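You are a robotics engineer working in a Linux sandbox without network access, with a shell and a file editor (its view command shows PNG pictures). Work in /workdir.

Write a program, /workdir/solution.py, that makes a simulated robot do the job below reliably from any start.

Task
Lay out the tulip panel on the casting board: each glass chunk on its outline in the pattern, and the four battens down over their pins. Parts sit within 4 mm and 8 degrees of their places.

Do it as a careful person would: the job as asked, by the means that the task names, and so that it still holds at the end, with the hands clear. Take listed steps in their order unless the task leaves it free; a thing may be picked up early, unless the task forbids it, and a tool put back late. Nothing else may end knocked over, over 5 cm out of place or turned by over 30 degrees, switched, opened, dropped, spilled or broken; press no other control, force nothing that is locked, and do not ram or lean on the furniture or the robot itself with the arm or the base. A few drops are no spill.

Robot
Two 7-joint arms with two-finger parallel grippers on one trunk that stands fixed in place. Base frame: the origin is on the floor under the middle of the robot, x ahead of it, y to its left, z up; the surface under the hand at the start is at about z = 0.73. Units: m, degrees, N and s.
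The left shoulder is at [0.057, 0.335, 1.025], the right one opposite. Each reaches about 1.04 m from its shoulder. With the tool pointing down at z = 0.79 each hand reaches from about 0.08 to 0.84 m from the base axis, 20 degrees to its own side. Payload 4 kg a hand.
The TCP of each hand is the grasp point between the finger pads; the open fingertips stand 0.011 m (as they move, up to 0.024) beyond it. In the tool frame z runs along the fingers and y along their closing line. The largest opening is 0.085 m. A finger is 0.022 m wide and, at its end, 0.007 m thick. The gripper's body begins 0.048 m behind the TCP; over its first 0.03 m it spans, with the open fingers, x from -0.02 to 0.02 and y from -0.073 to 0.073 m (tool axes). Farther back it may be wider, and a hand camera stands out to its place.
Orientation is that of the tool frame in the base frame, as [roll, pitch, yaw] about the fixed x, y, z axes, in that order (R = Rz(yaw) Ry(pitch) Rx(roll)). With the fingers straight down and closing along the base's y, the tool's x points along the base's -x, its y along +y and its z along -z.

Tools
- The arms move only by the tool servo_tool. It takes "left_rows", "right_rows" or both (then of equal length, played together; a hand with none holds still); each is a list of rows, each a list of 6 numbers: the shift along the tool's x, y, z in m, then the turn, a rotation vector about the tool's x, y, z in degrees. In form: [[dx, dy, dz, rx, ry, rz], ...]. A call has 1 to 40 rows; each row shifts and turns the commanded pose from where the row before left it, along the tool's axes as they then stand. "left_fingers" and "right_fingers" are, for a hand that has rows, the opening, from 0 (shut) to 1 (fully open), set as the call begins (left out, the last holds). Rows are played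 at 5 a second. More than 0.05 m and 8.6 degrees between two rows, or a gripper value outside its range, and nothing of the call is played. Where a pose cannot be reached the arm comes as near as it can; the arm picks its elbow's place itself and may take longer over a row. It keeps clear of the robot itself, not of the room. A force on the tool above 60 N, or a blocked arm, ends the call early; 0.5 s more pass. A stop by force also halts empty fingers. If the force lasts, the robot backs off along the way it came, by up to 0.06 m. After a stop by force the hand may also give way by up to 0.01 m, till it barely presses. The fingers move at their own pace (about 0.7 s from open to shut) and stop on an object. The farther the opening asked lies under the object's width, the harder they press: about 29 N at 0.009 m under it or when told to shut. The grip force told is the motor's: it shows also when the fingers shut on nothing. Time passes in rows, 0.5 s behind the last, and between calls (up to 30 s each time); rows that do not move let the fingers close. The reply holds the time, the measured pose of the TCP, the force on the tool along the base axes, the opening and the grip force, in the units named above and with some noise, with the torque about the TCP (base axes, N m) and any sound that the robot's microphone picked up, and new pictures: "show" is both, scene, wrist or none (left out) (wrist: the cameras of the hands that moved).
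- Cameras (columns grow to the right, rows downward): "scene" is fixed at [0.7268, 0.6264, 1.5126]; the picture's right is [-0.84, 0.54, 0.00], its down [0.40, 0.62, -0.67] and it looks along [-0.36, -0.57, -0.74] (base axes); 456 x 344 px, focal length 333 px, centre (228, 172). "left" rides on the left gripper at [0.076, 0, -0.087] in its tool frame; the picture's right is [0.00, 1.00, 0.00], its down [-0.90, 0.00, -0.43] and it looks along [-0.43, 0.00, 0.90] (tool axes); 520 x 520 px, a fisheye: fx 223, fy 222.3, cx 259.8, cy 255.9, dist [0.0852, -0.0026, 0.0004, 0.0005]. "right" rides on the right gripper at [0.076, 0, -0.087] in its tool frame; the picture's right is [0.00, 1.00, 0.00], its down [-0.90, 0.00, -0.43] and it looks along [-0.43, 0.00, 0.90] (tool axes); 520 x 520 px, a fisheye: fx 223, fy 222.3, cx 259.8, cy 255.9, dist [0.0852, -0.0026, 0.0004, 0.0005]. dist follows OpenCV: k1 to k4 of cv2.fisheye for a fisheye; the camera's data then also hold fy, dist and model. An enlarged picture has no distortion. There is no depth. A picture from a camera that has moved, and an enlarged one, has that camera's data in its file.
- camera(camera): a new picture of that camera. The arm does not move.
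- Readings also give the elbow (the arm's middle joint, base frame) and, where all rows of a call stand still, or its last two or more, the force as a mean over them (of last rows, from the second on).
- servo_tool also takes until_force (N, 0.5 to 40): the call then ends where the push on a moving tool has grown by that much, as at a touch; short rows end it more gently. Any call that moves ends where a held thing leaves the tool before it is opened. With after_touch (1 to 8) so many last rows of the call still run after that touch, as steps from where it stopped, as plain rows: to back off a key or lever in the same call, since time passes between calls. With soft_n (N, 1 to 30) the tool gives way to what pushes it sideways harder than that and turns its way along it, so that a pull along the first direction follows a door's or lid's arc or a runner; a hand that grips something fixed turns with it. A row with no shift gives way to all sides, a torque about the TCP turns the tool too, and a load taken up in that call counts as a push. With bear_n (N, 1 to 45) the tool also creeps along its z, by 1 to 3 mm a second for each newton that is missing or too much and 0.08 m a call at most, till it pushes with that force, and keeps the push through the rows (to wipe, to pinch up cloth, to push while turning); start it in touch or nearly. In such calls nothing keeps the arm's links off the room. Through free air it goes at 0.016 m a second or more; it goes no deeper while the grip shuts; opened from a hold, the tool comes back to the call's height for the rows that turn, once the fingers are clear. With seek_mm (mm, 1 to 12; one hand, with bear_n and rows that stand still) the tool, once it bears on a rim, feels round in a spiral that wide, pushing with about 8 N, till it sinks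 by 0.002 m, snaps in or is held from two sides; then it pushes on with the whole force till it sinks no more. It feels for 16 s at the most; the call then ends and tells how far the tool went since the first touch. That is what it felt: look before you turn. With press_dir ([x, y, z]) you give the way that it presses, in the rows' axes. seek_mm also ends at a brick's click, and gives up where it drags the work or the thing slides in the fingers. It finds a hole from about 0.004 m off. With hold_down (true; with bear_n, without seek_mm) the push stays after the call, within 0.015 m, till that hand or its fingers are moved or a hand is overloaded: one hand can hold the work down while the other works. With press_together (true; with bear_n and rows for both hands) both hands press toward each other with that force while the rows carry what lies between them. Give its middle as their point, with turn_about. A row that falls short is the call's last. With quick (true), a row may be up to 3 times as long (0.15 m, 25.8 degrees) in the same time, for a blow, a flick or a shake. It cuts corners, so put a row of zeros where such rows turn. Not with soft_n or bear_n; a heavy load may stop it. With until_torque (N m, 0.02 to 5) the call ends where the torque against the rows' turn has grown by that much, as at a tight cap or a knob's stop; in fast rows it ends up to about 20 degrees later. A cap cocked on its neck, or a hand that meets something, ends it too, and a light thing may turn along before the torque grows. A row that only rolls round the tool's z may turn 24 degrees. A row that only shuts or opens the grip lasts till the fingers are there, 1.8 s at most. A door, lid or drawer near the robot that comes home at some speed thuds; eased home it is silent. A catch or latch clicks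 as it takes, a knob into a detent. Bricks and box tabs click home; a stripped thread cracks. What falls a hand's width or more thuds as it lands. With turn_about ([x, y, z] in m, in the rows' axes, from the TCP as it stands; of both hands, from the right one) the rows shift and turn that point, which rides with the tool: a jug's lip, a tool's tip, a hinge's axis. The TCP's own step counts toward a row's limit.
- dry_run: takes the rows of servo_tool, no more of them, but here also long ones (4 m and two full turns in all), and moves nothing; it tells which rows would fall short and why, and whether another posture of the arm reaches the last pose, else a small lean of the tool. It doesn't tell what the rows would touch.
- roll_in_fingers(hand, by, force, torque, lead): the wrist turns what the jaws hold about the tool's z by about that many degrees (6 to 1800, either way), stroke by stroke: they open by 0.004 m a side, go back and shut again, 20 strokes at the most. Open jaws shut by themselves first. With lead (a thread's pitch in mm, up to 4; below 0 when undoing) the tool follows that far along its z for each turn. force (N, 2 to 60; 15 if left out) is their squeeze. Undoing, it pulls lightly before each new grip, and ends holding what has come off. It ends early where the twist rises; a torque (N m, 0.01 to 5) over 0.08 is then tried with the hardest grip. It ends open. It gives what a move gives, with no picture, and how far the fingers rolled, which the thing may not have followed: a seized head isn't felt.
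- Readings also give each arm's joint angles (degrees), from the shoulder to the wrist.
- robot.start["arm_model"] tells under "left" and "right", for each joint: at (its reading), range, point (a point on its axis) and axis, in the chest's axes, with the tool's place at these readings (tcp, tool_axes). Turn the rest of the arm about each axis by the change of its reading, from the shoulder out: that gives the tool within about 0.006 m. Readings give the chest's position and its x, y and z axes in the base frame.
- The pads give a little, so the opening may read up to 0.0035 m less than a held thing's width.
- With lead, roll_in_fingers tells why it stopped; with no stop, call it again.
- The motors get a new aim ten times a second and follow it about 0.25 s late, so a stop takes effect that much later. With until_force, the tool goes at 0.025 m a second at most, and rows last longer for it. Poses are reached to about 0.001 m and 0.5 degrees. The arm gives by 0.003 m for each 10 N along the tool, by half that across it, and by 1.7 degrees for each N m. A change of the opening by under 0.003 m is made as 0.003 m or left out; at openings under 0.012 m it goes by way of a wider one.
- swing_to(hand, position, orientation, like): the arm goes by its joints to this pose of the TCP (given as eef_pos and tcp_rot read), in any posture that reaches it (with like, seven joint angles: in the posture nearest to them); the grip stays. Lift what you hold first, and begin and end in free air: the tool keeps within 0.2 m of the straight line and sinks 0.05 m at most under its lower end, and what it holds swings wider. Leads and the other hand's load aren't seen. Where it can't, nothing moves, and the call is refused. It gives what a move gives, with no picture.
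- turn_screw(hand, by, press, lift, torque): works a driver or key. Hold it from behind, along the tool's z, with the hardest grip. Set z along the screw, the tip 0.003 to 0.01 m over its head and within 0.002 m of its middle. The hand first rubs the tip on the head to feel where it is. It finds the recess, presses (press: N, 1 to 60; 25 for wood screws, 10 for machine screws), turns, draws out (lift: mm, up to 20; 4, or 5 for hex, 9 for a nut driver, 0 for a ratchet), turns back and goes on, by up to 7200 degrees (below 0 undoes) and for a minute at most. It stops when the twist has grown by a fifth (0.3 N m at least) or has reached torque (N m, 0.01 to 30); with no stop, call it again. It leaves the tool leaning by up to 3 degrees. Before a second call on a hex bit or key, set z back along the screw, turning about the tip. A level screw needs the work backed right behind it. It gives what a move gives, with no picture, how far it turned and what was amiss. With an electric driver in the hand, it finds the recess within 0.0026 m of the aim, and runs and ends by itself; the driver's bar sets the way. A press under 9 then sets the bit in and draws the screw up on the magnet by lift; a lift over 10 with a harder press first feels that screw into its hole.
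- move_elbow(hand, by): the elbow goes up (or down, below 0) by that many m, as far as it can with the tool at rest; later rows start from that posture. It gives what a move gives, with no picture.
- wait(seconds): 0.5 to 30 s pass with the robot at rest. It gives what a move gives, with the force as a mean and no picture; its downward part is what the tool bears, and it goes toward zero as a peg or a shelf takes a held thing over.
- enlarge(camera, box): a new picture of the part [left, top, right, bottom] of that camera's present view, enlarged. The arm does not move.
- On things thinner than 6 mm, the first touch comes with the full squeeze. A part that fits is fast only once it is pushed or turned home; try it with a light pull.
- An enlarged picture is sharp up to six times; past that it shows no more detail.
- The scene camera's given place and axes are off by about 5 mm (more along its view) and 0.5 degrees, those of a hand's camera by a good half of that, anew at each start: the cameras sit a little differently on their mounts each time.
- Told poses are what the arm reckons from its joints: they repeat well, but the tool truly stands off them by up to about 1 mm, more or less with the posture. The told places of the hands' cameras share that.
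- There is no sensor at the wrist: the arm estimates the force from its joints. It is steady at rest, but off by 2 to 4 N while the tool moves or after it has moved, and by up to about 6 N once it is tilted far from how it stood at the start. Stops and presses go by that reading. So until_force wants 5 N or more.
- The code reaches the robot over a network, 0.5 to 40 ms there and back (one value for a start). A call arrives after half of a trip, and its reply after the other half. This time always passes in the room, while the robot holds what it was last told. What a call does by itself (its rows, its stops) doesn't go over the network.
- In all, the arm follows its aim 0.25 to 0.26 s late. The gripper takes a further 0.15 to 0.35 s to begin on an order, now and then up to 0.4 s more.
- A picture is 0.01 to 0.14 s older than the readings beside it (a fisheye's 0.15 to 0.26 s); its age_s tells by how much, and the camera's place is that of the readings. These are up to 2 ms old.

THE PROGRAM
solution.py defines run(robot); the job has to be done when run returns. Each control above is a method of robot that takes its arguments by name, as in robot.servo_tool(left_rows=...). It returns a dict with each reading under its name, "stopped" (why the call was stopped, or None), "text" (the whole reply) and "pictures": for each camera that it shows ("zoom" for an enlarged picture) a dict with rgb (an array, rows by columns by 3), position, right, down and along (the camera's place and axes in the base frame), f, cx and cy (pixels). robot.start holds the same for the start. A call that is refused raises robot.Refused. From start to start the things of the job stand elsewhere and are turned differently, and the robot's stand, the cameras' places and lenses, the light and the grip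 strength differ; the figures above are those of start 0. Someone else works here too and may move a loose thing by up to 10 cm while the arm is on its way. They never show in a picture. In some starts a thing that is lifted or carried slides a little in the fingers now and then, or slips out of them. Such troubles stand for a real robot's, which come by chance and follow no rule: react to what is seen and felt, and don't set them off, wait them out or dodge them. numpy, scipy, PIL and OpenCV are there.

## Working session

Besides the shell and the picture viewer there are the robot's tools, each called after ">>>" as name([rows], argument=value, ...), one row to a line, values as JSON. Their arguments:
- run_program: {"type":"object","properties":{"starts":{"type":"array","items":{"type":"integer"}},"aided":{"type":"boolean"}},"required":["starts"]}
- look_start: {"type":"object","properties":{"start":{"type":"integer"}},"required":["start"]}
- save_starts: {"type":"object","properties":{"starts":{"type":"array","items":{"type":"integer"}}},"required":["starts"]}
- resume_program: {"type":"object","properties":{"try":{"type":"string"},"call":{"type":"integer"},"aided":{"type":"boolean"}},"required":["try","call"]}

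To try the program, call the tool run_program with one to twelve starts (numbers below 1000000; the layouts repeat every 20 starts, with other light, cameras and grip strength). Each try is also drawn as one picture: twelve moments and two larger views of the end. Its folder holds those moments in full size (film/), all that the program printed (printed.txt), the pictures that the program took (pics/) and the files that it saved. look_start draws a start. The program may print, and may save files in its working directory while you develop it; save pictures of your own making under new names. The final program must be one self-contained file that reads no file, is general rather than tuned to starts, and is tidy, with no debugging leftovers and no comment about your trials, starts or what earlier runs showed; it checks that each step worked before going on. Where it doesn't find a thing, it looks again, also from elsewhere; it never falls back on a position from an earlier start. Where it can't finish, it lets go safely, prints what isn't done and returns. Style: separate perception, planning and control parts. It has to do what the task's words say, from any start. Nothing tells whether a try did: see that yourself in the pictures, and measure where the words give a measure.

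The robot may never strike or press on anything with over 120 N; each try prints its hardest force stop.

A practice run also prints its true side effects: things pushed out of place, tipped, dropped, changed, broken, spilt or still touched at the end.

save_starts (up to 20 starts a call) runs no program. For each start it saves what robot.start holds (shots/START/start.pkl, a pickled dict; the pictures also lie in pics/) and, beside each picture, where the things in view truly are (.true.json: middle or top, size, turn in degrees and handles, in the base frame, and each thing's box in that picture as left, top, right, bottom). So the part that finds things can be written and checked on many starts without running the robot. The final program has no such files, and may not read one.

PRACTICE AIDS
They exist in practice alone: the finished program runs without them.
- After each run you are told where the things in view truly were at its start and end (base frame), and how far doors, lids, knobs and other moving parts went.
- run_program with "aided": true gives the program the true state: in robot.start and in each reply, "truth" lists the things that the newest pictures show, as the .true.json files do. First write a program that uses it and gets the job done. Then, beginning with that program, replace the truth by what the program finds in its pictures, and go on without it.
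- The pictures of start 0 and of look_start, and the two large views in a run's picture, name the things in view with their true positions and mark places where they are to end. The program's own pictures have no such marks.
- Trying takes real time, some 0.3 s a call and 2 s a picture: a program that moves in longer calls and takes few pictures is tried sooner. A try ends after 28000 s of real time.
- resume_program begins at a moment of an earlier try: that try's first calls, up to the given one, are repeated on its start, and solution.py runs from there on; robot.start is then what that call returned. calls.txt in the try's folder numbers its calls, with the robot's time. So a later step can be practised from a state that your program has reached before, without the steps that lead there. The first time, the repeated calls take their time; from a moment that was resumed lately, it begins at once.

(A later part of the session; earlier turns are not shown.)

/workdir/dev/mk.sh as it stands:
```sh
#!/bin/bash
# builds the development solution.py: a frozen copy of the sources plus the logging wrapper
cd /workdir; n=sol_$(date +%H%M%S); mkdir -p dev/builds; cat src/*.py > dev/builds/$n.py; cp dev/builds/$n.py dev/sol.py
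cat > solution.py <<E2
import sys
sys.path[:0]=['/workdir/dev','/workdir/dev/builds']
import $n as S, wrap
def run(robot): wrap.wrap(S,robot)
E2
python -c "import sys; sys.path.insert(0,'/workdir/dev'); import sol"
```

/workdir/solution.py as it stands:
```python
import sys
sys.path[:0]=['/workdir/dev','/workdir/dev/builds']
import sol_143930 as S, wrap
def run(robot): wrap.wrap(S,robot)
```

```bash
cd /workdir; cat src/a_model.py src/b_view.py src/c_parts.py
```

```text
"""Lay out the tulip panel: ten glass chunks on their outlines, then four battens over their pins.

The file has five parts: the shapes of the job, perception, planning, control, and the job itself.
Lengths are in metres and angles in radians unless a name says otherwise. A pose is a 4 x 4 matrix;
most helpers also take stacks of poses or points.
"""
from contextlib import contextmanager, suppress
from dataclasses import dataclass, field, replace
from functools import cache, partial
from itertools import accumulate, combinations, permutations, product
from typing import NamedTuple

import cv2
import numpy as np
from scipy.optimize import least_squares
from scipy.spatial.transform import Rotation

MM = 0.001
DEG = np.pi / 180
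UP = np.array([0.0, 0.0, 1.0])
HANDS = ("left", "right")


# ======================================================================================
# Shapes: poses, convex solids, the panel, its parts and the gripper
# ======================================================================================

def pose(position=(0, 0, 0), rotvec=(0, 0, 0)):
    """The pose, or stack of poses, with this origin and rotation vector."""
    position, rotvec = np.broadcast_arrays(np.asarray(position, float), np.asarray(rotvec, float))
    out = np.zeros(position.shape[:-1] + (4, 4))
    turn = Rotation.from_rotvec(rotvec.reshape(-1, 3).copy()).as_matrix()
    out[..., :3, :3] = turn.reshape(position.shape + (3,))
    out[..., :3, 3] = position
    out[..., 3, 3] = 1
    return out


def frame(origin, x_axis, y_axis):
    """The pose whose x and y axes point (as nearly as they can) the given ways."""
    x_axis = unit(np.asarray(x_axis, float))
    z_axis = unit(np.cross(x_axis, y_axis))
    out = pose(origin)
    out[:3, :3] = np.column_stack([x_axis, np.cross(z_axis, x_axis), z_axis])
    return out


def inverse(poses):
    out = np.array(poses)
    out[..., :3, :3] = np.swapaxes(poses[..., :3, :3], -1, -2)
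    out[..., :3, 3:] = -out[..., :3, :3] @ poses[..., :3, 3:]
    return out


def carry(poses, points):
    """Points (n, 3) given in a frame, or in each of a stack of frames, in the outer frame."""
    return points @ np.swapaxes(poses[..., :3, :3], -1, -2) + poses[..., None, :3, 3]


def shifted(poses, offset):
    """The poses moved by an offset along the outer frame's axes."""
    out = np.array(poses)
    out[..., :3, 3] += offset
    return out


def turned(poses, rotvec):
    """The poses turned where they stand, about the outer frame's axes."""
    out = pose(rotvec=rotvec) @ poses
    out[..., :3, 3] = poses[..., :3, 3]
    return out


def rotvec_of(poses):
    turn = poses[..., :3, :3]
    return Rotation.from_matrix(turn.reshape(-1, 3, 3)).as_rotvec().reshape(turn.shape[:-1])


def angle_between(a, b):
    return np.linalg.norm(rotvec_of(inverse(a) @ b), axis=-1)


def yaw_of(poses):
    return np.arctan2(poses[..., 1, 0], poses[..., 0, 0])


def unit(vectors):
    return vectors / np.maximum(np.linalg.norm(vectors, axis=-1, keepdims=True), 1e-12)


def wrapped(angle):
    return (angle + np.pi) % (2 * np.pi) - np.pi


def at_height(points, z):
    return np.column_stack([points, np.full(len(points), z)])


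def rectangle(length, width):
    return np.array([(-1, -1), (1, -1), (1, 1), (-1, 1)]) * (length / 2, width / 2)


def along_polygon(corners, spacing, trim=0.0):
    """Evenly spaced points on an anticlockwise polygon's sides, with the outward normals."""
    points, normals = [], []
    for a, b in zip(corners, np.roll(corners, -1, 0)):
        length = np.linalg.norm(b - a)
        way = (b - a) / length
        count = max(2, int((length - 2 * trim) / spacing) + 1)
        points.append(a + np.linspace(trim, length - trim, count)[:, None] * way)
        normals.append(np.tile([way[1], -way[0]], (count, 1)))
    return np.vstack(points), np.vstack(normals)


class Prism:
    """A convex solid: an anticlockwise polygon drawn out along z from `low` to `high`.

    A `chamfer` (height, smaller polygon) takes off the top edges. The faces are numbered:
    bottom, top, sides, chamfers.
    """

    def __init__(self, outline, low, high, chamfer=None):
        self.outline = outline = np.asarray(outline, float)
        rings = [at_height(outline, low), at_height(outline, high)]
        if chamfer is not None:
            rings[1:] = at_height(outline, high - chamfer[0]), at_height(chamfer[1], high)
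        n = len(outline)
        self.corners = np.vstack(rings)
        walls = [unit(np.cross(np.roll(lower, -1, 0) - lower, upper - lower))
                 for lower, upper in zip(rings, rings[1:])]
        self.normals = np.vstack([-UP, UP, *walls])
        self.offsets = (self.corners @ self.normals.T).max(0)
        edges = []  # Each as (corner, corner, face, face).
        for ring, i in product(range(len(rings)), range(n)):
            here, after, is_last = ring * n + i, ring * n + (i + 1) % n, ring == len(rings) - 1
            edges.append((here, after, 2 + here - n if ring else 0, 1 if is_last else 2 + here))
            if not is_last:
                edges.append((after, after + n, 2 + here, 2 + after))
        self.edges = np.array(edges)
        # Planes that touch the edges keep distances from shrinking round sharp corners.
        bevels = unit(self.normals[self.edges[:, 2]] + self.normals[self.edges[:, 3]])
        self._planes = np.vstack([self.normals, bevels])
        self._reach = (self.corners @ self._planes.T).max(0)

    def distance(self, points):
        """How far the hull of the points (n, 3) lies outside; never more than the true gap."""
        return ((points @ self._planes.T).min(-2) - self._reach).max(-1)

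    def edge_points(self, spacing):
        ends = self.corners[self.edges[:, :2]]
        return np.vstack([np.linspace(a, b, int(np.linalg.norm(b - a) / spacing) + 2)
                          for a, b in ends])

    def hides(self, eye, points, margin):
        """Which of the points lie behind or in the solid, grown by `margin`, seen from `eye`."""
        start = self._planes @ eye - self._reach - margin
        rate = (points - eye) @ self._planes.T
        crossing = -start / np.where(np.abs(rate) < 1e-12, 1e-12, rate)
        enters = np.where(rate < 0, crossing, 0).max(-1)
        leaves = np.where(rate >= 0, crossing, 1).min(-1)
        return enters < leaves


def box(*ranges_mm):
    (x0, x1), (y0, y1), heights = np.array(ranges_mm) * MM
    return Prism([(x0, y0), (x1, y0), (x1, y1), (x0, y1)], *heights)


def gap(these, those):
    """The least distance between two lists of (solid, pose); the poses may be stacks."""
    least = 1.0
    for (a, a_lies), (b, b_lies) in product(these, those):
        b_in_a = inverse(a_lies) @ b_lies
        least = np.minimum(least, np.maximum(a.distance(carry(b_in_a, b.corners)),
                                             b.distance(carry(inverse(b_in_a), a.corners))))
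    return least


def lowest(pieces):
    """The height of the lowest corner in a list of (solid, pose); the poses may be stacks."""
    return np.min([carry(lies, solid.corners)[..., 2].min(-1) for solid, lies in pieces], axis=0)


# The panel. The board's frame has its origin in the middle of the top face and the tulip upright
# along y. The outlines are in millimetres, in an order that leaves the fingers room beside each.
OUTLINES = {
    "blue": [(-102, 14), (-72, 32), (-72, 78), (-102, 78)],
    "pink": [(-31, 12), (-31, 48), (-57, 78), (-57, 24)],
    "orange": [(31, 12), (57, 24), (57, 78), (31, 48)],
    "red": [(-16, 12), (16, 12), (16, 60), (0, 78), (-16, 60)],
    "yellow": [(88 + 17.5 * np.cos(a), 60 + 17.5 * np.sin(a))
               for a in np.arange(22.5, 360, 45) * DEG],
    "cream": [(-10, -78), (10, -62), (10, -3), (-10, -3)],
    "green": [(-25, -48), (-25, -18), (-70, 0), (-98, -2), (-80, -26)],
    "teal": [(25, -48), (76, -24), (92, 12), (66, 2), (25, -18)],
    "brown": [(-102, -78), (-28, -78), (-44, -55), (-102, -55)],
    "purple": [(28, -78), (102, -78), (102, -49), (54, -49)],
}
TABLE_Z = 0.73
TRAY_HEIGHT = 10 * MM
SLAB = box((-2000, 2000), (-2000, 2000), (-100, 0))
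BOARD_HEIGHT, BOARD_BEVEL = 18 * MM, 0.75 * MM
BOARD = Prism(rectangle(288 * MM, 236 * MM), -BOARD_HEIGHT, 0)
PIN_HEIGHT = 16 * MM
PIN = Prism(rectangle(6 * MM, 6 * MM), 0, PIN_HEIGHT)
GLASS_HEIGHT, CHAMFER, TOP_SCALE = 22 * MM, 3 * MM, 0.88
MARK_SPACING = 3 * MM
BATTEN_WIDTH, BATTEN_HEIGHT, HOLE_RADIUS = 20 * MM, 24 * MM, 3.75 * MM


class Kind:
    """A sort of part. Its frame sits at its centre of mass, with z up as it lies on the board."""

    def __init__(self, name, colour, solid, places, symmetries=(), holes=()):
        self.name, self.colour, self.solid = name, colour, solid
        self.height = height = solid.offsets[:2].sum()
        self.places = [shifted(place, UP * height / 2) for place in places]
        self.symmetries = pose(rotvec=[(0, 0, 0), *symmetries])
        self.holes = np.array(holes, float).reshape(-1, 3)
        self.is_batten = len(holes) > 0
        self.radius = np.linalg.norm(self.solid.corners, axis=1).max()
        sides = np.roll(solid.outline, -1, 0) - solid.outline
        self.lengthwise = unit(np.r_[max(sides, key=np.linalg.norm), 0])
        self.rests, self.marks = self._rests(), self._marks()

    def _rests(self):
        """The different ways in which the part can lie on a level floor at z = 0."""
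        rests = []
        for normal, height in zip(self.solid.normals, self.solid.offsets):
            side = np.cross(normal, (1, 0.1, 0.01))
            rest = shifted(inverse(frame((0, 0, 0), side, np.cross(side, normal))), UP * height)
            stable = self.solid.distance(normal[None] * height) < 1e-6
            known = any((rest @ self.symmetries)[:, 2, :3].dot(other[2, :3]).max() > 0.999
                        for other in rests)
            if stable and height < 22 * MM and not known:
                rests.append(rest)
        return rests

    def _marks(self):
        """Points on the edges and round the holes, with the edge's way and its two faces at each.

        Seen from outside, the first face lies to the right of the way.
        """
        marks = []
        for a, b, *faces in self.solid.edges:
            a, b = self.solid.corners[[a, b]]
            count = min(round(np.linalg.norm(b - a) / MARK_SPACING), 24)
            way = unit(np.cross(*self.solid.normals[faces[::-1]]))
            marks += [(a + (i + 0.5) / count * (b - a), way, faces) for i in range(count)]
        for hole, face, angle in product(self.holes, (0, 1), np.arange(12) * 30 * DEG):
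            spoke = np.array([np.cos(angle), np.sin(angle), 0])
            marks.append((hole + spoke * HOLE_RADIUS + self.solid.normals[face] * self.height / 2,
                          np.cross(self.solid.normals[face], spoke), (face, face)))
        return [np.array(column) for column in zip(*marks)]

    def nearest_alike(self, lies, other):
        """Of the poses that look the same as `lies`, the one turned most like `other`."""
        alike = lies @ self.symmetries
        return alike[np.argmin(angle_between(alike, other))]

    def apart(self, a, b):
        """The distance and the angle between two poses of the part."""
        return np.linalg.norm(a[:3, 3] - b[:3, 3]), angle_between(self.nearest_alike(a, b), b)

    def is_near(self, a, b, distance, angle):
        return bool((np.array(self.apart(a, b)) < (distance, angle)).all())

    def tilt(self, lies):
        return np.arccos(np.clip((lies @ self.symmetries)[:, 2, 2].max(), -1, 1))


def glass_kind(colour):
    outline = np.array(OUTLINES[colour], float)
    moments = cv2.moments(outline.astype(np.float32))
    centre = np.array([moments["m10"], moments["m01"]]) / moments["m00"]
    symmetries = [UP * a * DEG for a in range(45, 360, 45)] if colour == "yellow" else []
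    outline = (outline - centre) * MM
    solid = Prism(outline, -GLASS_HEIGHT / 2, GLASS_HEIGHT / 2, (CHAMFER, outline * TOP_SCALE))
    return Kind(colour + " chunk", colour, solid, [pose([*centre * MM, 0])], symmetries)


def batten_kind(name, length, hole, middle, yaw):
    places = [pose(side * np.array([*middle, 0]), UP * yaw) for side in (1, -1)]
    solid = Prism(rectangle(length, BATTEN_WIDTH), -BATTEN_HEIGHT / 2, BATTEN_HEIGHT / 2)
    return Kind(name, "wood", solid, places, np.eye(3) * np.pi, [(-hole, 0, 0), (hole, 0, 0)])


CHUNKS = [glass_kind(colour) for colour in OUTLINES]
BATTENS = [batten_kind("short batten", 172 * MM, 55 * MM, (122 * MM, 0), np.pi / 2),
           batten_kind("long batten", 264 * MM, 100 * MM, (0, 97 * MM), 0)]
PIN_FEET = np.vstack([carry(place, kind.holes) * (1, 1, 0)
                      for kind in BATTENS for place in kind.places])


def pins(board):
    return [(PIN, board @ pose(foot)) for foot in PIN_FEET]


# The gripper. A finger's frame sits on the inner edge of its tip; the rest is in the tool frame.
FULL_OPENING = 85.3 * MM
PAD_WIDTH = 22 * MM
FINGER = [box((-11, 11), (0, 7.5), (-38, 0)), box((-8, 8), (7, 13.2), (-40, -5.8)),
          box((-15, 15), (0, 22), (-46, -39)), box((-19, 19), (-2, 38), (-74, -44))]
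PALM = box((-20, 20), (-73, 73), (-100, -48))
WRIST = [box((-55, 38), (-40, 40), (-145, -82)), box((38, 101), (-18, 18), (-125, -80)),
         box((-46, 88), (-50, 50), (-180, -140)), box((-46, 46), (-46, 46), (-330, -180))]
CAMERA_ON_TOOL = frame((0.076, 0, -0.087), (0, 1, 0), (-0.902, 0, -0.431))


def tip_reach(opening):
    """How far the fingertips stand beyond the TCP: they swing on links."""
    link = 57.2 * MM
    return 24 * MM - link * (1 - np.sqrt(1 - (opening / 2 / link - 0.092) ** 2))


def gripper(tools, openings, rest=(PALM, *WRIST)):
    """The hand as a list of (solid, pose), for one tool pose and opening or for stacks of them."""
    finger = pose(np.stack([0 * openings, openings / 2, tip_reach(openings)], -1))
    fingers = [tools @ finger, tools @ pose(rotvec=UP * np.pi) @ finger]
    return [*product(FINGER, fingers), *((solid, tools) for solid in rest)]


# ======================================================================================
# Perception
# ======================================================================================

class View:
    """One picture, with its lens, its camera's place, and the solids of its hand and load."""

    def __init__(self, picture, camera, hand=(), load=()):
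        self.rgb = picture["rgb"]
        self.focal = np.array([picture["f"], picture.get("fy", picture["f"])])
        self.bend = picture["dist"] if picture.get("model") == "fisheye" else None
        # The fisheye's centre is counted from the picture's corner, not from its first pixel.
        self.centre = np.array([picture["cx"], picture["cy"]]) - (0 if self.bend is None else 0.5)
        self.told = frame(picture["position"], picture["right"], picture["down"])
        self.camera, self.hand, self.load = camera, hand, load
        self.board = pose()  # Where the print lies, whose colours must not be taken for glass.
< truncated lines 339-486 >
...weights / (1 + ((rows @ change - offsets) / tolerance) ** 2)
            change = np.linalg.solve(pull @ rows + damping, pull @ offsets)
        change = basis @ change[:6]
        lies = turned(shifted(lies, change[:3]), change[3:])
    return lies


def checked_edges(edges_of, lies, view):
    """The edges found close to where they should be, and how well each lies there."""
    slack = 0.3 * MM + 1.2 * view.pixel_size(lies[:3, 3])
    edges = edges_of(lies, view, min(1.2 * MM + 1.5 * slack, FINE[0]))
    return edges, edges.hits(slack)


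# ---- What things are made of ----------------------------------------------------------

# Each material's hue (degrees), saturation and brightness, each with its spread; the spread of
# the brightness is a factor. A material may look more than one way.
GLASS_HUES = {"red": -4, "orange": 27, "brown": 29, "yellow": 47, "green": 100, "teal": 179,
              "blue": -143, "purple": -90}
GLASS_BRIGHTNESS = {"orange": 0.55, "yellow": 0.5, "brown": 0.265}
PRINT_COLOURS = {"red": (193, 98, 113), "pink": (218, 154, 184), "orange": (223, 152, 97),
                 "blue": (89, 135, 210), "yellow": (224, 203, 107), "green": (127, 182, 113),
                 "teal": (90, 186, 195), "cream": (228, 225, 219), "brown": (164, 127, 102),
                 "purple": (160, 128, 212)}
INK_SPREADS = (3, 0.06, 1.2)


def to_hsv(rgb):
    """Hue in degrees, and saturation and brightness from 0 to 1."""
    flat = np.asarray(rgb, np.float32).reshape(1, -1, 3) / 255
    return cv2.cvtColor(flat, cv2.COLOR_RGB2HSV).reshape(np.shape(rgb))


MATERIALS = [
    *((colour, hue, 3.5, saturation, spread, GLASS_BRIGHTNESS.get(colour, 0.31), 1.35)
      for colour, hue in GLASS_HUES.items() for saturation, spread in ((0.94, 0.07), (0.72, 0.14))),
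    ("pink", -17, 8, 0.46, 0.08, 0.52, 1.4),
    ("cream", 42, 4.5, 0.25, 0.07, 0.55, 1.4),
    ("wood", 35, 2.5, 0.42, 0.10, 0.64, 1.3),
    ("wood", 37, 2.5, 0.78, 0.15, 0.28, 1.5),
    ("grey", 0, 180, 0.01, 0.035, 0.6, 1.6),
    ("table", 148, 20, 0.23, 0.09, 0.35, 1.5),
    ("table", 135, 22, 0.5, 0.18, 0.14, 1.5),
    ("tray", 18, 10, 0.25, 0.12, 0.35, 1.35),
    ("tray", 28, 3.5, 0.55, 0.15, 0.24, 1.35),
]
COMMONNESS = {"grey": 2, "table": 4, "tray": 3}


def likelihood(shades, *material):
    """How well pixels, given as two chroma values and a brightness, suit a material."""
    hue, hue_spread, saturation, spread, brightness, factor = np.float32(material)
    a, b, seen = shades
    cos, sin = np.cos(np.radians(hue)), np.sin(np.radians(hue))
    noise = (0.006 + 0.004 / seen) ** 2
    along, across = noise + spread ** 2, noise + (saturation * np.radians(hue_spread)) ** 2
    miss = ((a * cos + b * sin - saturation) ** 2 / along + (b * cos - a * sin) ** 2 / across
            + (np.log(seen / brightness) / np.log(factor)) ** 2)
    return (1 + miss / 8) ** -5.5 / np.sqrt(along * across) / np.log(factor)


def material_maps(view):
    """For each material, how likely each pixel is to show it."""
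    if "materials" not in view.cache:
        rgb = cv2.GaussianBlur(view.rgb / view.camera.white, (0, 0), 0.7)
        hue, saturation, brightness = np.moveaxis(to_hsv(rgb), -1, 0)
        chroma = cv2.polarToCart(saturation, hue, angleInDegrees=True)
        shades = np.array([*chroma, brightness + 0.02])
        odds = {"other": np.full_like(hue, 0.15)}
        for name, *material in MATERIALS:
            odds[name] = odds.get(name, 0) + likelihood(shades, *material) * COMMONNESS.get(name, 1)
        for chunk in CHUNKS:
            outline = at_height(chunk.solid.outline * 1.25, -chunk.height / 2)
            printed = view.shadow(carry(view.board @ chunk.places[0], outline)) > 0
            ink = np.column_stack([to_hsv(PRINT_COLOURS[chunk.colour]), INK_SPREADS]).ravel()
            odds["other"][printed] += likelihood(shades[:, printed], *ink)
        # Glass seldom lies against wood or other glass, so those count little against it.
        plain = odds.pop("other") + odds.pop("grey") + odds.pop("table")
        tray = odds.pop("tray")
        rivals = sum(odds.values()) + tray
        maps = {name: own / (plain + own + 0.2 * (rivals - own)) for name, own in odds.items()}
        maps["wood"] *= np.clip(shades[2] / 0.65, 0, 1) ** 2 * odds["wood"] / (odds["wood"] + tray)
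        view.cache["materials"] = maps
    return view.cache["materials"]


def tint_map(view):
    """The picture with its brightness played down, so that shadows count less than colours."""
    if "tints" not in view.cache:
        rgb = cv2.GaussianBlur(view.rgb.astype(np.float32), (0, 0), 0.7)
        view.cache["tints"] = rgb - 0.6 * rgb.mean(2, keepdims=True)
    return view.cache["tints"]


# ---- The parts ------------------------------------------------------------------------

LEVELS = TABLE_Z + np.array([0, TRAY_HEIGHT, BOARD_HEIGHT])
MAP_STEP = 3 * MM
PLAINLY_THERE, THERE, FAINTLY_THERE, RARITY = 0.55, 0.38, 0.27, 0.05


def part_outline(kind, covers, lies, view):
    """The spots, outward ways and trust of the part's edges that this view should show."""
    eye = carry(inverse(lies), view.eye[None])[0]
    facing = (kind.solid.normals @ eye - kind.solid.offsets) / np.linalg.norm(eye)
    shown = np.clip(facing / 0.25, 0, 1)  # A face seen at a grazing angle is hard to make out.
    if kind.is_batten:  # Wood that looks upward is lit better, so all edges of the top show.
        shown *= np.clip(0.4 + 0.8 * kind.solid.normals @ lies[2, :3], 0.4, 1)
    points, ways, faces = kind.marks
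    step = shown[faces[:, 0]] - shown[faces[:, 1]] * (faces[:, 0] != faces[:, 1])
    across = unit(np.cross(ways, points - eye)) * np.sign(step)[:, None] @ lies[:3, :3].T
    spots = carry(lies, points)
    used = np.flatnonzero(np.abs(step) > 0.3)
    used = used[view.shows(spots[used], covers)]
    spots, trust = spots[used], step[used] ** 2
    if not kind.is_batten:  # The line printed round a chunk's place confuses edges near it.
        behind = view.on_level(spots, view.board[2, 3])
        own = carry(inverse(view.board @ kind.places[0]), behind) * (1, 1, 0)
        trust[kind.solid.distance(own[:, None]) < 2.5 * MM] *= 0.2
    return spots, across[used], trust


def part_edges(kind, covers, lies, view, reach):
    """A wide search for the part's edges goes by its material, a narrow one by its top's look."""
    material = partial(sample, material_maps(view)[kind.colour])
    tint = partial(sample, tint_map(view))

    def likeness(pixels):
        top = view.project(carry(lies, kind.marks[0][::3] * 0.5) + UP * 6 * MM)
        free_of_glare = top[material(top) >= 0.3 * material(top).max()]
        unlike = tint(pixels) - np.median(tint(free_of_glare), 0)
        return -1.6 * np.log(np.linalg.norm(unlike, axis=-1) + 10)

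    shade = material if reach > FINE[0] else likeness
    return find_edges(view, *part_outline(kind, covers, lies, view), reach, shade)


def fit_part(kind, lies, views, covers, *how):
    return fit_pose(partial(part_edges, kind, covers), lies, kind.radius, views, *how)


def colour_match(kind, lies, views, covers):
    """How much more of the part's material lies just within its edges than just outside them."""
    total, count = 0, 5
    for view in views:
        spots, across, trust = part_outline(kind, covers, lies, view)
        probes = spots[:, None] + np.array([[-4], [-2], [2], [4]]) * MM * across[:, None]
        material = sample(material_maps(view)[kind.colour], view.project(probes))
        total += trust @ material @ (0.5, 0.5, -0.5, -0.5)
        count += trust.sum()
    return total / count


def agreement(kind, lies, views, covers):
    """How well the pictures show the part at this pose: from 0 (not at all) to about 1."""
    totals, counts = np.zeros(2), np.array([4.0, 2.0])
    for view in views:
        edges, hits = checked_edges(partial(part_edges, kind, covers), lies, view)
        off_holes = carry(inverse(lies), edges.spots)[:, None, :2] - kind.holes[:, :2]
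        on_hole = (np.linalg.norm(off_holes, axis=-1) < 1.1 * HOLE_RADIUS).any(1)
        totals += np.bincount(on_hole, hits, 2)
        counts += np.bincount(on_hole, edges.trust, 2)
    score = totals[0] / counts[0]
    # The holes tell a batten's top from its side.
    score += 0.4 * (totals[1] - 0.4 * score * (counts[1] - 2)) / counts[1]
    return score * np.clip(colour_match(kind, lies, views, covers) / 0.45, 0, 1)


def is_over(board, point):
    return BOARD.distance(carry(inverse(board), point[None]) * (1, 1, 0)) < MM


def laid_flat(kind, lies, levels):
    """The part laid on its lowest face, on the nearest of the levels."""
    downward = kind.solid.normals @ lies[:3, :3].T
    face = downward[:, 2].argmin()
    heights = levels + kind.solid.offsets[face]
    height = heights[np.abs(heights - lies[2, 3]).argmin()]
    return shifted(turned(lies, np.cross(downward[face], -UP)), UP * (height - lies[2, 3]))


def in_sight(kind, lies, views):
    """How many of the views take in the part; one that shows a share of it counts by that share."""
    return sum(view.shows(carry(lies, kind.marks[0])).mean() for view in views)


def settle(kind, lies, views, covers):
    """The part's likeliest pose near a rough one, with its score: flat, or else propped up."""
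    levels = LEVELS[2:] if is_over(views[0].board, lies[:3, 3]) else LEVELS[:2]
    flat = fit_part(kind, laid_flat(kind, lies, levels), views, covers, FINE, LEVEL)
    free = fit_part(kind, lies, views, covers, np.r_[ROUGH, FINE[0], FINE], FREE)
    found = [(agreement(kind, flat, views, covers), flat)]
    flat = laid_flat(kind, free, levels)
    lifts = (carry(free, kind.solid.corners) - carry(flat, kind.solid.corners))[:, 2]
    if np.ptp(lifts) < 6 * MM and np.abs(lifts.mean()) < 5 * MM:
        flat = fit_part(kind, flat, views, covers, FINE[1:], LEVEL)
        found.append((agreement(kind, flat, views, covers), flat))
    elif gap([(kind.solid, free)], [(BOARD, views[0].board), (SLAB, pose(UP * TABLE_Z))]) > -4 * MM:
        drop = min(levels - lowest([(kind.solid, free)]), key=abs)
        is_on_floor = abs(drop) < 4 * MM
        found.append((agreement(kind, free, views, covers) - RARITY * (1 if is_on_floor else 3),
                      shifted(free, UP * drop * is_on_floor)))
    score, lies = max(found, key=lambda item: item[0])
    score *= np.clip(in_sight(kind, lies, views) - 0.5, 0, 1)  # One view alone may deceive.
    return score - RARITY * (1 - np.cos(kind.tilt(lies))), lies


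def is_held_as_meant(kind, view):
    """Whether the load shows about as well where it should be as anywhere else along the jaws."""
    (_, lies), = view.load
    along, shifts = unit(np.cross(view.pose[:3, 0], UP)), np.arange(-50, 51) * 2 * MM
    scores = np.array([agreement(kind, other, [view], ()) + colour_match(kind, other, [view], ())
                       for other in pose(shifts[:, None] * along) @ lies])
    return scores[np.abs(shifts) < 11 * MM].max() > scores.max() - 0.15


def slide_in_hand(kind, view):
    """How far a held batten has slid along its length, in its own frame, if that shows plainly."""
    (_, lies), = view.load
    fitted = fit_part(kind, lies, [view], (), np.r_[FINE[0], FINE], SLIDING, lies[:3, :3])
    slide = (inverse(lies) @ fitted)[0, 3]
    is_plain = agreement(kind, fitted, [view], ()) > THERE and abs(slide) > 2.5 * MM
    return np.array([slide * is_plain, 0, 0])


def material_from_above(kind, views, grid, covers):
    """A map of how likely the cells of a level grid are to be of the part's material."""
    total, count = np.zeros((2, *grid.shape[:2]), np.float32)
    for view in views:
        pixels = view.project(grid)
        clear = sample(view.clear, pixels)
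        total += sample(material_maps(view)[kind.colour], pixels) * clear
        count += clear
    for solid, lies in covers:
        corners = (carry(lies, solid.corners) - grid[0, 0])[:, :2] / MAP_STEP
        hull = cv2.convexHull(np.round(corners).astype(np.int32))
        cv2.polylines(cv2.fillConvexPoly(total, hull, 0), [hull], True, 0, 3)
    return total / (count + 0.7)


def part_guesses(kind, views, low, high, floor, covers):
    """Rough poses: where a map of the part's material looks like one of its footprints."""
    grid = level_grid(low, high, MAP_STEP, floor + 11 * MM)
    seen = material_from_above(kind, views, grid, covers)
    dense = cv2.blur(seen, (5, 5))
    if dense.max() < 0.2:
        return []
    half = int(kind.radius / MAP_STEP) + 5
    left, top, width, height = cv2.boundingRect(np.uint8(dense > 0.55 * dense.max()))
    grid = grid[top:top + height, left:left + width]
    seen = np.pad(seen, half)[top:top + height + 2 * half, left:left + width + 2 * half]
    guesses = []
    for rest in kind.rests:
        found = []
        for yaw in np.arange(0, 180 if kind.is_batten else 360, 3 if kind.is_batten else 12) * DEG:
            lies = pose(rotvec=UP * yaw) @ rest
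            corners = carry(lies, kind.solid.corners)[:, :2] / MAP_STEP + half
            inside = np.zeros((2 * half + 1,) * 2, np.float32)
            hull = cv2.convexHull(np.round(corners * 8).astype(np.int32))
            cv2.fillConvexPoly(inside, hull, 1, shift=3)
            ring = cv2.dilate(inside, np.ones((9, 9))) - cv2.dilate(inside, np.ones((3, 3)))
            match = cv2.matchTemplate(seen, inside / inside.sum() - ring / ring.sum(), cv2.TM_CCORR)
            for _ in range(3):
                row, column = np.unravel_index(match.argmax(), match.shape)
                found.append((match[row, column], shifted(lies, [*grid[row, column, :2], floor])))
                match[max(0, row - 10):row + 11, max(0, column - 10):column + 11] = -1
        guesses += distinct(kind, found, 20 * MM, 60 * DEG)
    return [lies for match, lies in guesses if match > 0.1]


def distinct(kind, scored, distance, angle):
    """The (score, pose) pairs, best first, without those that are near a better one."""
    kept = []
    for value, lies in sorted(scored, key=lambda item: -item[0]):
        if all(np.linalg.norm(lies[:3, 3] - other[:3, 3]) > distance
               or kind.apart(lies, other)[1] > angle for _, other in kept):
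            kept.append((value, lies))
        if len(kept) == 6:
            break
    return kept


def find_part(kind, views, low, high, covers):
    """The part's likeliest pose within the bounds, with its score; it may lie on other parts."""
    found = [(0, None)]
    for floor in LEVELS[1] - 2 * MM, LEVELS[2] + 14 * MM:
        if max(score for score, _ in found) < PLAINLY_THERE:
            rough = [fit_part(kind, lies, views, covers, ROUGH, UNTILTED)
                     for lies in part_guesses(kind, views, low, high, floor, covers)]
            rough = [(colour_match(kind, lies, views, covers), lies) for lies in rough]
            found += [settle(kind, lies, views, covers)
                      for match, lies in distinct(kind, rough, 3 * MM, 10 * DEG) if match > 0.15]
    return max(found, key=lambda item: item[0])
```

```bash
cd /workdir; dev/mk.sh; cat solution.py; cat dev/wrap.py; cat dev/odd.sh
```

```text
import sys
sys.path[:0]=['/workdir/dev','/workdir/dev/builds']
import sol_155104 as S, wrap
def run(robot): wrap.wrap(S,robot)
"""Development wrapper: logs what the program does (and the truth in aided runs) to log.txt / views/."""
import os,pickle,time,traceback,copy,sys
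import numpy as np, cv2
np.set_printoptions(precision=1,suppress=True,linewidth=200)
def wrap(S,robot,entry=None,HOOK=None):
    cv2.setNumThreads(1)
    os.makedirs('views',exist_ok=True); F=open('log.txt','w',buffering=1); t0=time.time()
    st=dict(n=0,calls=0,truth={},time=0.0,job=None,stack=['top'])
    def log(*a): print(f"{time.time()-t0:5.0f} r{st['time']:4.0f} c{st['calls']:<3}",*a,file=F)
    def note_truth(r):
        T=r.get('truth')
        if not T: return
        if isinstance(T,dict): T=[t for v in T.values() for t in v]
        st['now']=T
    note_truth(robot.start); st.setdefault('now',[])
    KIND={k.colour+' glass chunk':k for k in S.CHUNKS}; KIND.update({k.name:k for k in S.BATTENS})
    def bbmid(k,P):
        o=k.solid.outline; mid=(o.min(0)+o.max(0))/2; return S.carry(P,np.array([[*mid,0]]))[0]
    def vs(k,P):
        if P is None: return 'None'
        s=f"at{(P[:3,3]*1000).round().astype(int)} t{np.degrees(np.arccos(np.clip(P[2,2],-1,1))):.0f}"
        ts=[t for t in st['now'] if KIND.get(t['name']) is k]
        if not ts: return s
        t=min(ts,key=lambda t:np.linalg.norm(bbmid(k,P)-t['centre']))
        A=k.nearest_alike(P,S.pose(t['centre'],[0,0,np.radians(t['yaw'])]))
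        return s+f"/{t['tilt']} err{(bbmid(k,A)-t['centre'])*1000} y{np.degrees(S.wrapped(S.yaw_of(A)-np.radians(t['yaw']))):.0f}"
    def bvs(B):
        ts=[t for t in st['now'] if t['name']=='casting board']
        s=f"{B[:3,3]*1000} y{np.degrees(S.yaw_of(B)):.2f}"
        return s+(f" err{(B[:2,3]-ts[0]['centre'][:2])*1000}" if ts else '')
    class R:
        Refused=robot.Refused; start=robot.start
        def __getattr__(self,name):
            def call(**kw):
                st['calls']+=1; r=getattr(robot,name)(**kw); note_truth(r); st['time']=r.get('time',st['time']); st['last']=r
                if r.get('stopped') and ('as much as was asked' not in r['stopped'] or st['stack'][-1] not in ('lower','drag')): log('  STOP',st['stack'][-1:],r['stopped'][:230])
                snd=[l for l in r.get('text','').split('\n') if 'sound' in l or 'heard' in l]
                if snd: log('  SOUND',snd)
                return r
            return call
    def patch(cls,name,after=None,before=None):
        f=getattr(cls,name)
        def g(*a,**k):
            b=before(*a,**k) if before else None
            st['stack'].append(name)
            try: r=f(*a,**k)
            except (ValueError,cv2.error) as e:
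                if not getattr(e,'logged',0): log('  Error',traceback.format_exc()); e.logged=1
                raise
            except S.Trouble as e:
                if not getattr(e,'logged',0): log('  TROUBLE',name,e); e.logged=1
                raise
            finally: st['stack'].pop()
            if after: after(r,b,*a,**k)
            return r
        setattr(cls,name,g)
    def looked(v,b,job,hand,*a):
        st['n']+=1; v.number=st['n']; st['job']=job; w=copy.copy(v); w.cache={}; w.camera=dict(mount=v.camera.mount,white=v.camera.white); w.hand=w.load=None
        d=dict(w.__dict__); d['rgb']=cv2.imencode('.png',v.rgb)[1]
        pickle.dump(dict(view=d,tool=hand.tool,width=hand.width,hand=hand.name,stack=list(st['stack']),truth=st['now'],board=job.bench.board,parts=[(p.kind.name,p.lies if p.is_there else None) for p in job.bench.parts],
            load=hand.part and (hand.part.kind.name,hand.grip.hold),current=st.get('cur')),open(f"views/{st['n']:03}.pkl",'wb'))
    patch(S.Job,'look',looked)
    nums=lambda V:'v'+','.join(str(getattr(v,'number','?')) for v in V)
    ag=S.agreement
    def agreement(*a,**k): st['ag']=r=ag(*a,**k); return r
    S.agreement=agreement
    def home(B,p): return ' home %.1f %.1f'%min((d*1000,np.degrees(a)) for d,a in [p.kind.apart(p.lies,B.board@pl) for pl in p.kind.places]) if S.is_over(B.board,p.centre) else ''
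    def taken(r,b,B,p,score,lies):
        was,old=b; how=st['stack'][-1]; moved=old is not None and p.is_there and not p.kind.is_near(old,p.lies,0.0015,0.05)
        if how=='locate' and (p.is_there or was or 'measure' in st['stack'] or score>0.25) or how=='revise' and (moved or score<0.45):
            log('  find' if how=='locate' else '  revise',p.kind.name,st['nums'],f'{score:.2f}',vs(p.kind,lies)+(home(B,p) if p.is_there else ' MISSING'),('moved '+str((p.lies-old)[:3,3]*1000)) if moved else '')
    patch(S.Bench,'_take',taken,lambda B,p,*a:(p.is_there,p.lies))
    patch(S.Bench,'locate',None,lambda B,p,V,*a,**k:st.update(nums=nums(V)))
    patch(S.Bench,'revise',None,lambda B,V,*a,**k:st.update(nums=nums(V)))
    patch(S.Bench,'shows_unmoved',lambda r,b,B,p,v:r or log('  NOT still there',nums([v]),f"{st['ag']:.2f}"))
    patch(S.Bench,'shows_board_unmoved',lambda r,b,B,v:r or log('  board NOT unmoved',nums([v])))
    patch(S.Job,'take_bearing',lambda r,b,J,h,V,*a,**k:log('  board' if r else '  NO board',h.name[0],nums(V),bvs(J.bench.board)))
    patch(S,'slide_in_hand',lambda r,b,k,v:log('  slide',nums([v]),r*1000,f"{st['ag']:.2f}"))
    patch(S,'is_held_as_meant',lambda r,b,k,v:r or log('  NOT held as meant',nums([v])))
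    ls=S.least_squares
    def least_squares(*a,**k): r=ls(*a,**k); st['res']=np.abs(r.fun).max(); return r
    S.least_squares=least_squares
    patch(S.Job,'calibrate',lambda r,b,J,h:log('calibrated',h.name,f"res{st['res']:.1f}",h.camera.mount[:3,3]*1000,np.degrees(S.rotvec_of(h.camera.mount)).round(2).tolist(),bvs(J.bench.board)))
    patch(S,'search_board',lambda r,b,v:log('FOUND board',nums([v]),bvs(r)) if hasattr(v,'number') else log('scene',bvs(r)))
    def start_lay(J,p): st['cur']=p.kind.name; log('LAY' if p.is_there else 'SEEK',p.kind.name,p.tries+1)
    patch(S.Job,'attend_to',None,start_lay)
    for n in ('survey','search','inspect','hand_over','put_aside','look_over_board'): patch(S.Job,n,None,lambda J,*a,n=n:log(' ',n,*[x for x in a if isinstance(x,np.ndarray)]))
    for n in ('study','measure','pick','put_home','empty_hands'): patch(S.Job,n)
    for n in ('drag','drag_clear','park','make_way'): patch(S.Job,n,None,lambda J,p,*a,n=n:log('  ODD',n,p.kind.name))
    patch(S.Job,'in_the_way',lambda r,b,J,p,l:log('  ODD in the way',[o.kind.name for o in r]))
    patch(S.Hand,'drag')
    def lean(T): return round(np.degrees(np.arccos(-T[2,2].clip(-1,1))))
    def gd(k,g,at):
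        tip=S.carry(g.hold,S.UP[None]*S.tip_reach(g.width))[0]
        return f'{g.hand[0]} lean{lean(at@g.hold)} spare{(g.opening-g.width)*500:.1f} tip{(tip*1000).round().astype(int)}'
    patch(S.Planner,'move',lambda m,b,P,lies,goals:log('  move',m and gd(P.kind,m.take,lies)+' > '+gd(P.kind,m.put,m.goal)))
    patch(S.Hand,'take',lambda r,b,h,p,g,lies:log('  took',f'w{(h.width-g.width)*1000:.1f}',(S.inverse(lies@g.hold)@h.tool)[:3,3]*1000,np.array(st['last'][h.name+'_ft_force'])))
    patch(S.Hand,'lower',lambda r,b,h,goal,*a:log('  lowered',(h.tool-goal@h.grip.hold)[:3,3]*1000,np.degrees(S.rotvec_of(h.tool@S.inverse(goal@h.grip.hold))),'F',np.array(st['last'][h.name+'_ft_force']),bool(st['last']['stopped'])))
    patch(S.Hand,'seek',lambda r,b,h:log('  sought',(h.tool-b)[:3,3]*1000,st['last']['text'][-200:].replace('\n',' ')),lambda h:h.tool)
    patch(S.Hand,'travel')
    def sw(h,goal):
        log('  swing',h.name[0],'LOAD' if h.part else '',st['stack'][-2:-1],np.degrees(h.joints).round().astype(int),'to',(goal[:3,3]*1000).round().astype(int),round(np.degrees(S.heading_and_lean(goal)[0])),'from',(h.tool[:3,3]*1000).round().astype(int),round(np.degrees(h.heading)))
    patch(S.Hand,'_swing_towards',None,sw)
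    def final(r,b,J): log('FINAL',*[p.kind.name[:3]+(home(J.bench,p)[5:] if p.is_there else ' missing') for p in J.bench.parts])
    patch(S.Job,'withdraw',final)
    if HOOK: HOOK(S,patch,log,st)
    try: (entry or S.run)(R())
    except Exception: log(traceback.format_exc()); raise
    finally: log('END')
#!/bin/bash
# only the unusual lines of a run's log
for r in "$@"; do echo "== $r"; python - "$(ls -d /workdir/runs/$r* | head -1)" <<'P'
import sys,re
L=open(sys.argv[1]+'/log.txt').read().split('\n'); cur=''; shown=''
for l in L:
    odd=any(k in l for k in('TROUBLE','ODD','STOP','SOUND','NOT ','NO ','MISSING','SEEK','search','sought','FOUND','put_aside','hand_over','Traceback','Error','FINAL','move None','revise'))
    m=re.search(r'(LAY .*) (\d+)$',l)
    if m: cur=m[1]; odd=int(m[2])>1
    m=re.search(r'find .* v[\d,]+ (-?\d\.\d\d) .*?(?:err\[([^\]]*)\].*?)?(?:home (\S+) (\S+).*)?$',l)
    if m:
        e=[abs(float(x)) for x in m[2].split()] if m[2] else [0]
        odd|=float(m[1])<0.5 or max(e)>2 or bool(m[3] and (float(m[3])>2 or float(m[4])>3))
    m=re.search(r'res(\d+\.\d)',l); odd|=bool(m and float(m[1])>3.5)
    m=re.search(r'lowered \[([^\]]*)\]',l); odd|=bool(m and max(abs(float(x)) for x in m[1].split())>1.8)
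    m=re.search(r'slide v\d+ \[([^\]]*)\] (\S+)',l); odd|=bool(m and (abs(float(m[1].split()[0]))>1 or float(m[2])<0.45))
    if odd: print(re.sub(r' +',' ',l[6:])[:(260 if 'FINAL' in l else 150)], ('<'+cur[4:]+'>') if cur!=shown and 'LAY' not in l else ''); shown=cur
print('swings',sum('swing' in l for l in L),'real',L[-2][:5])
P
done
```

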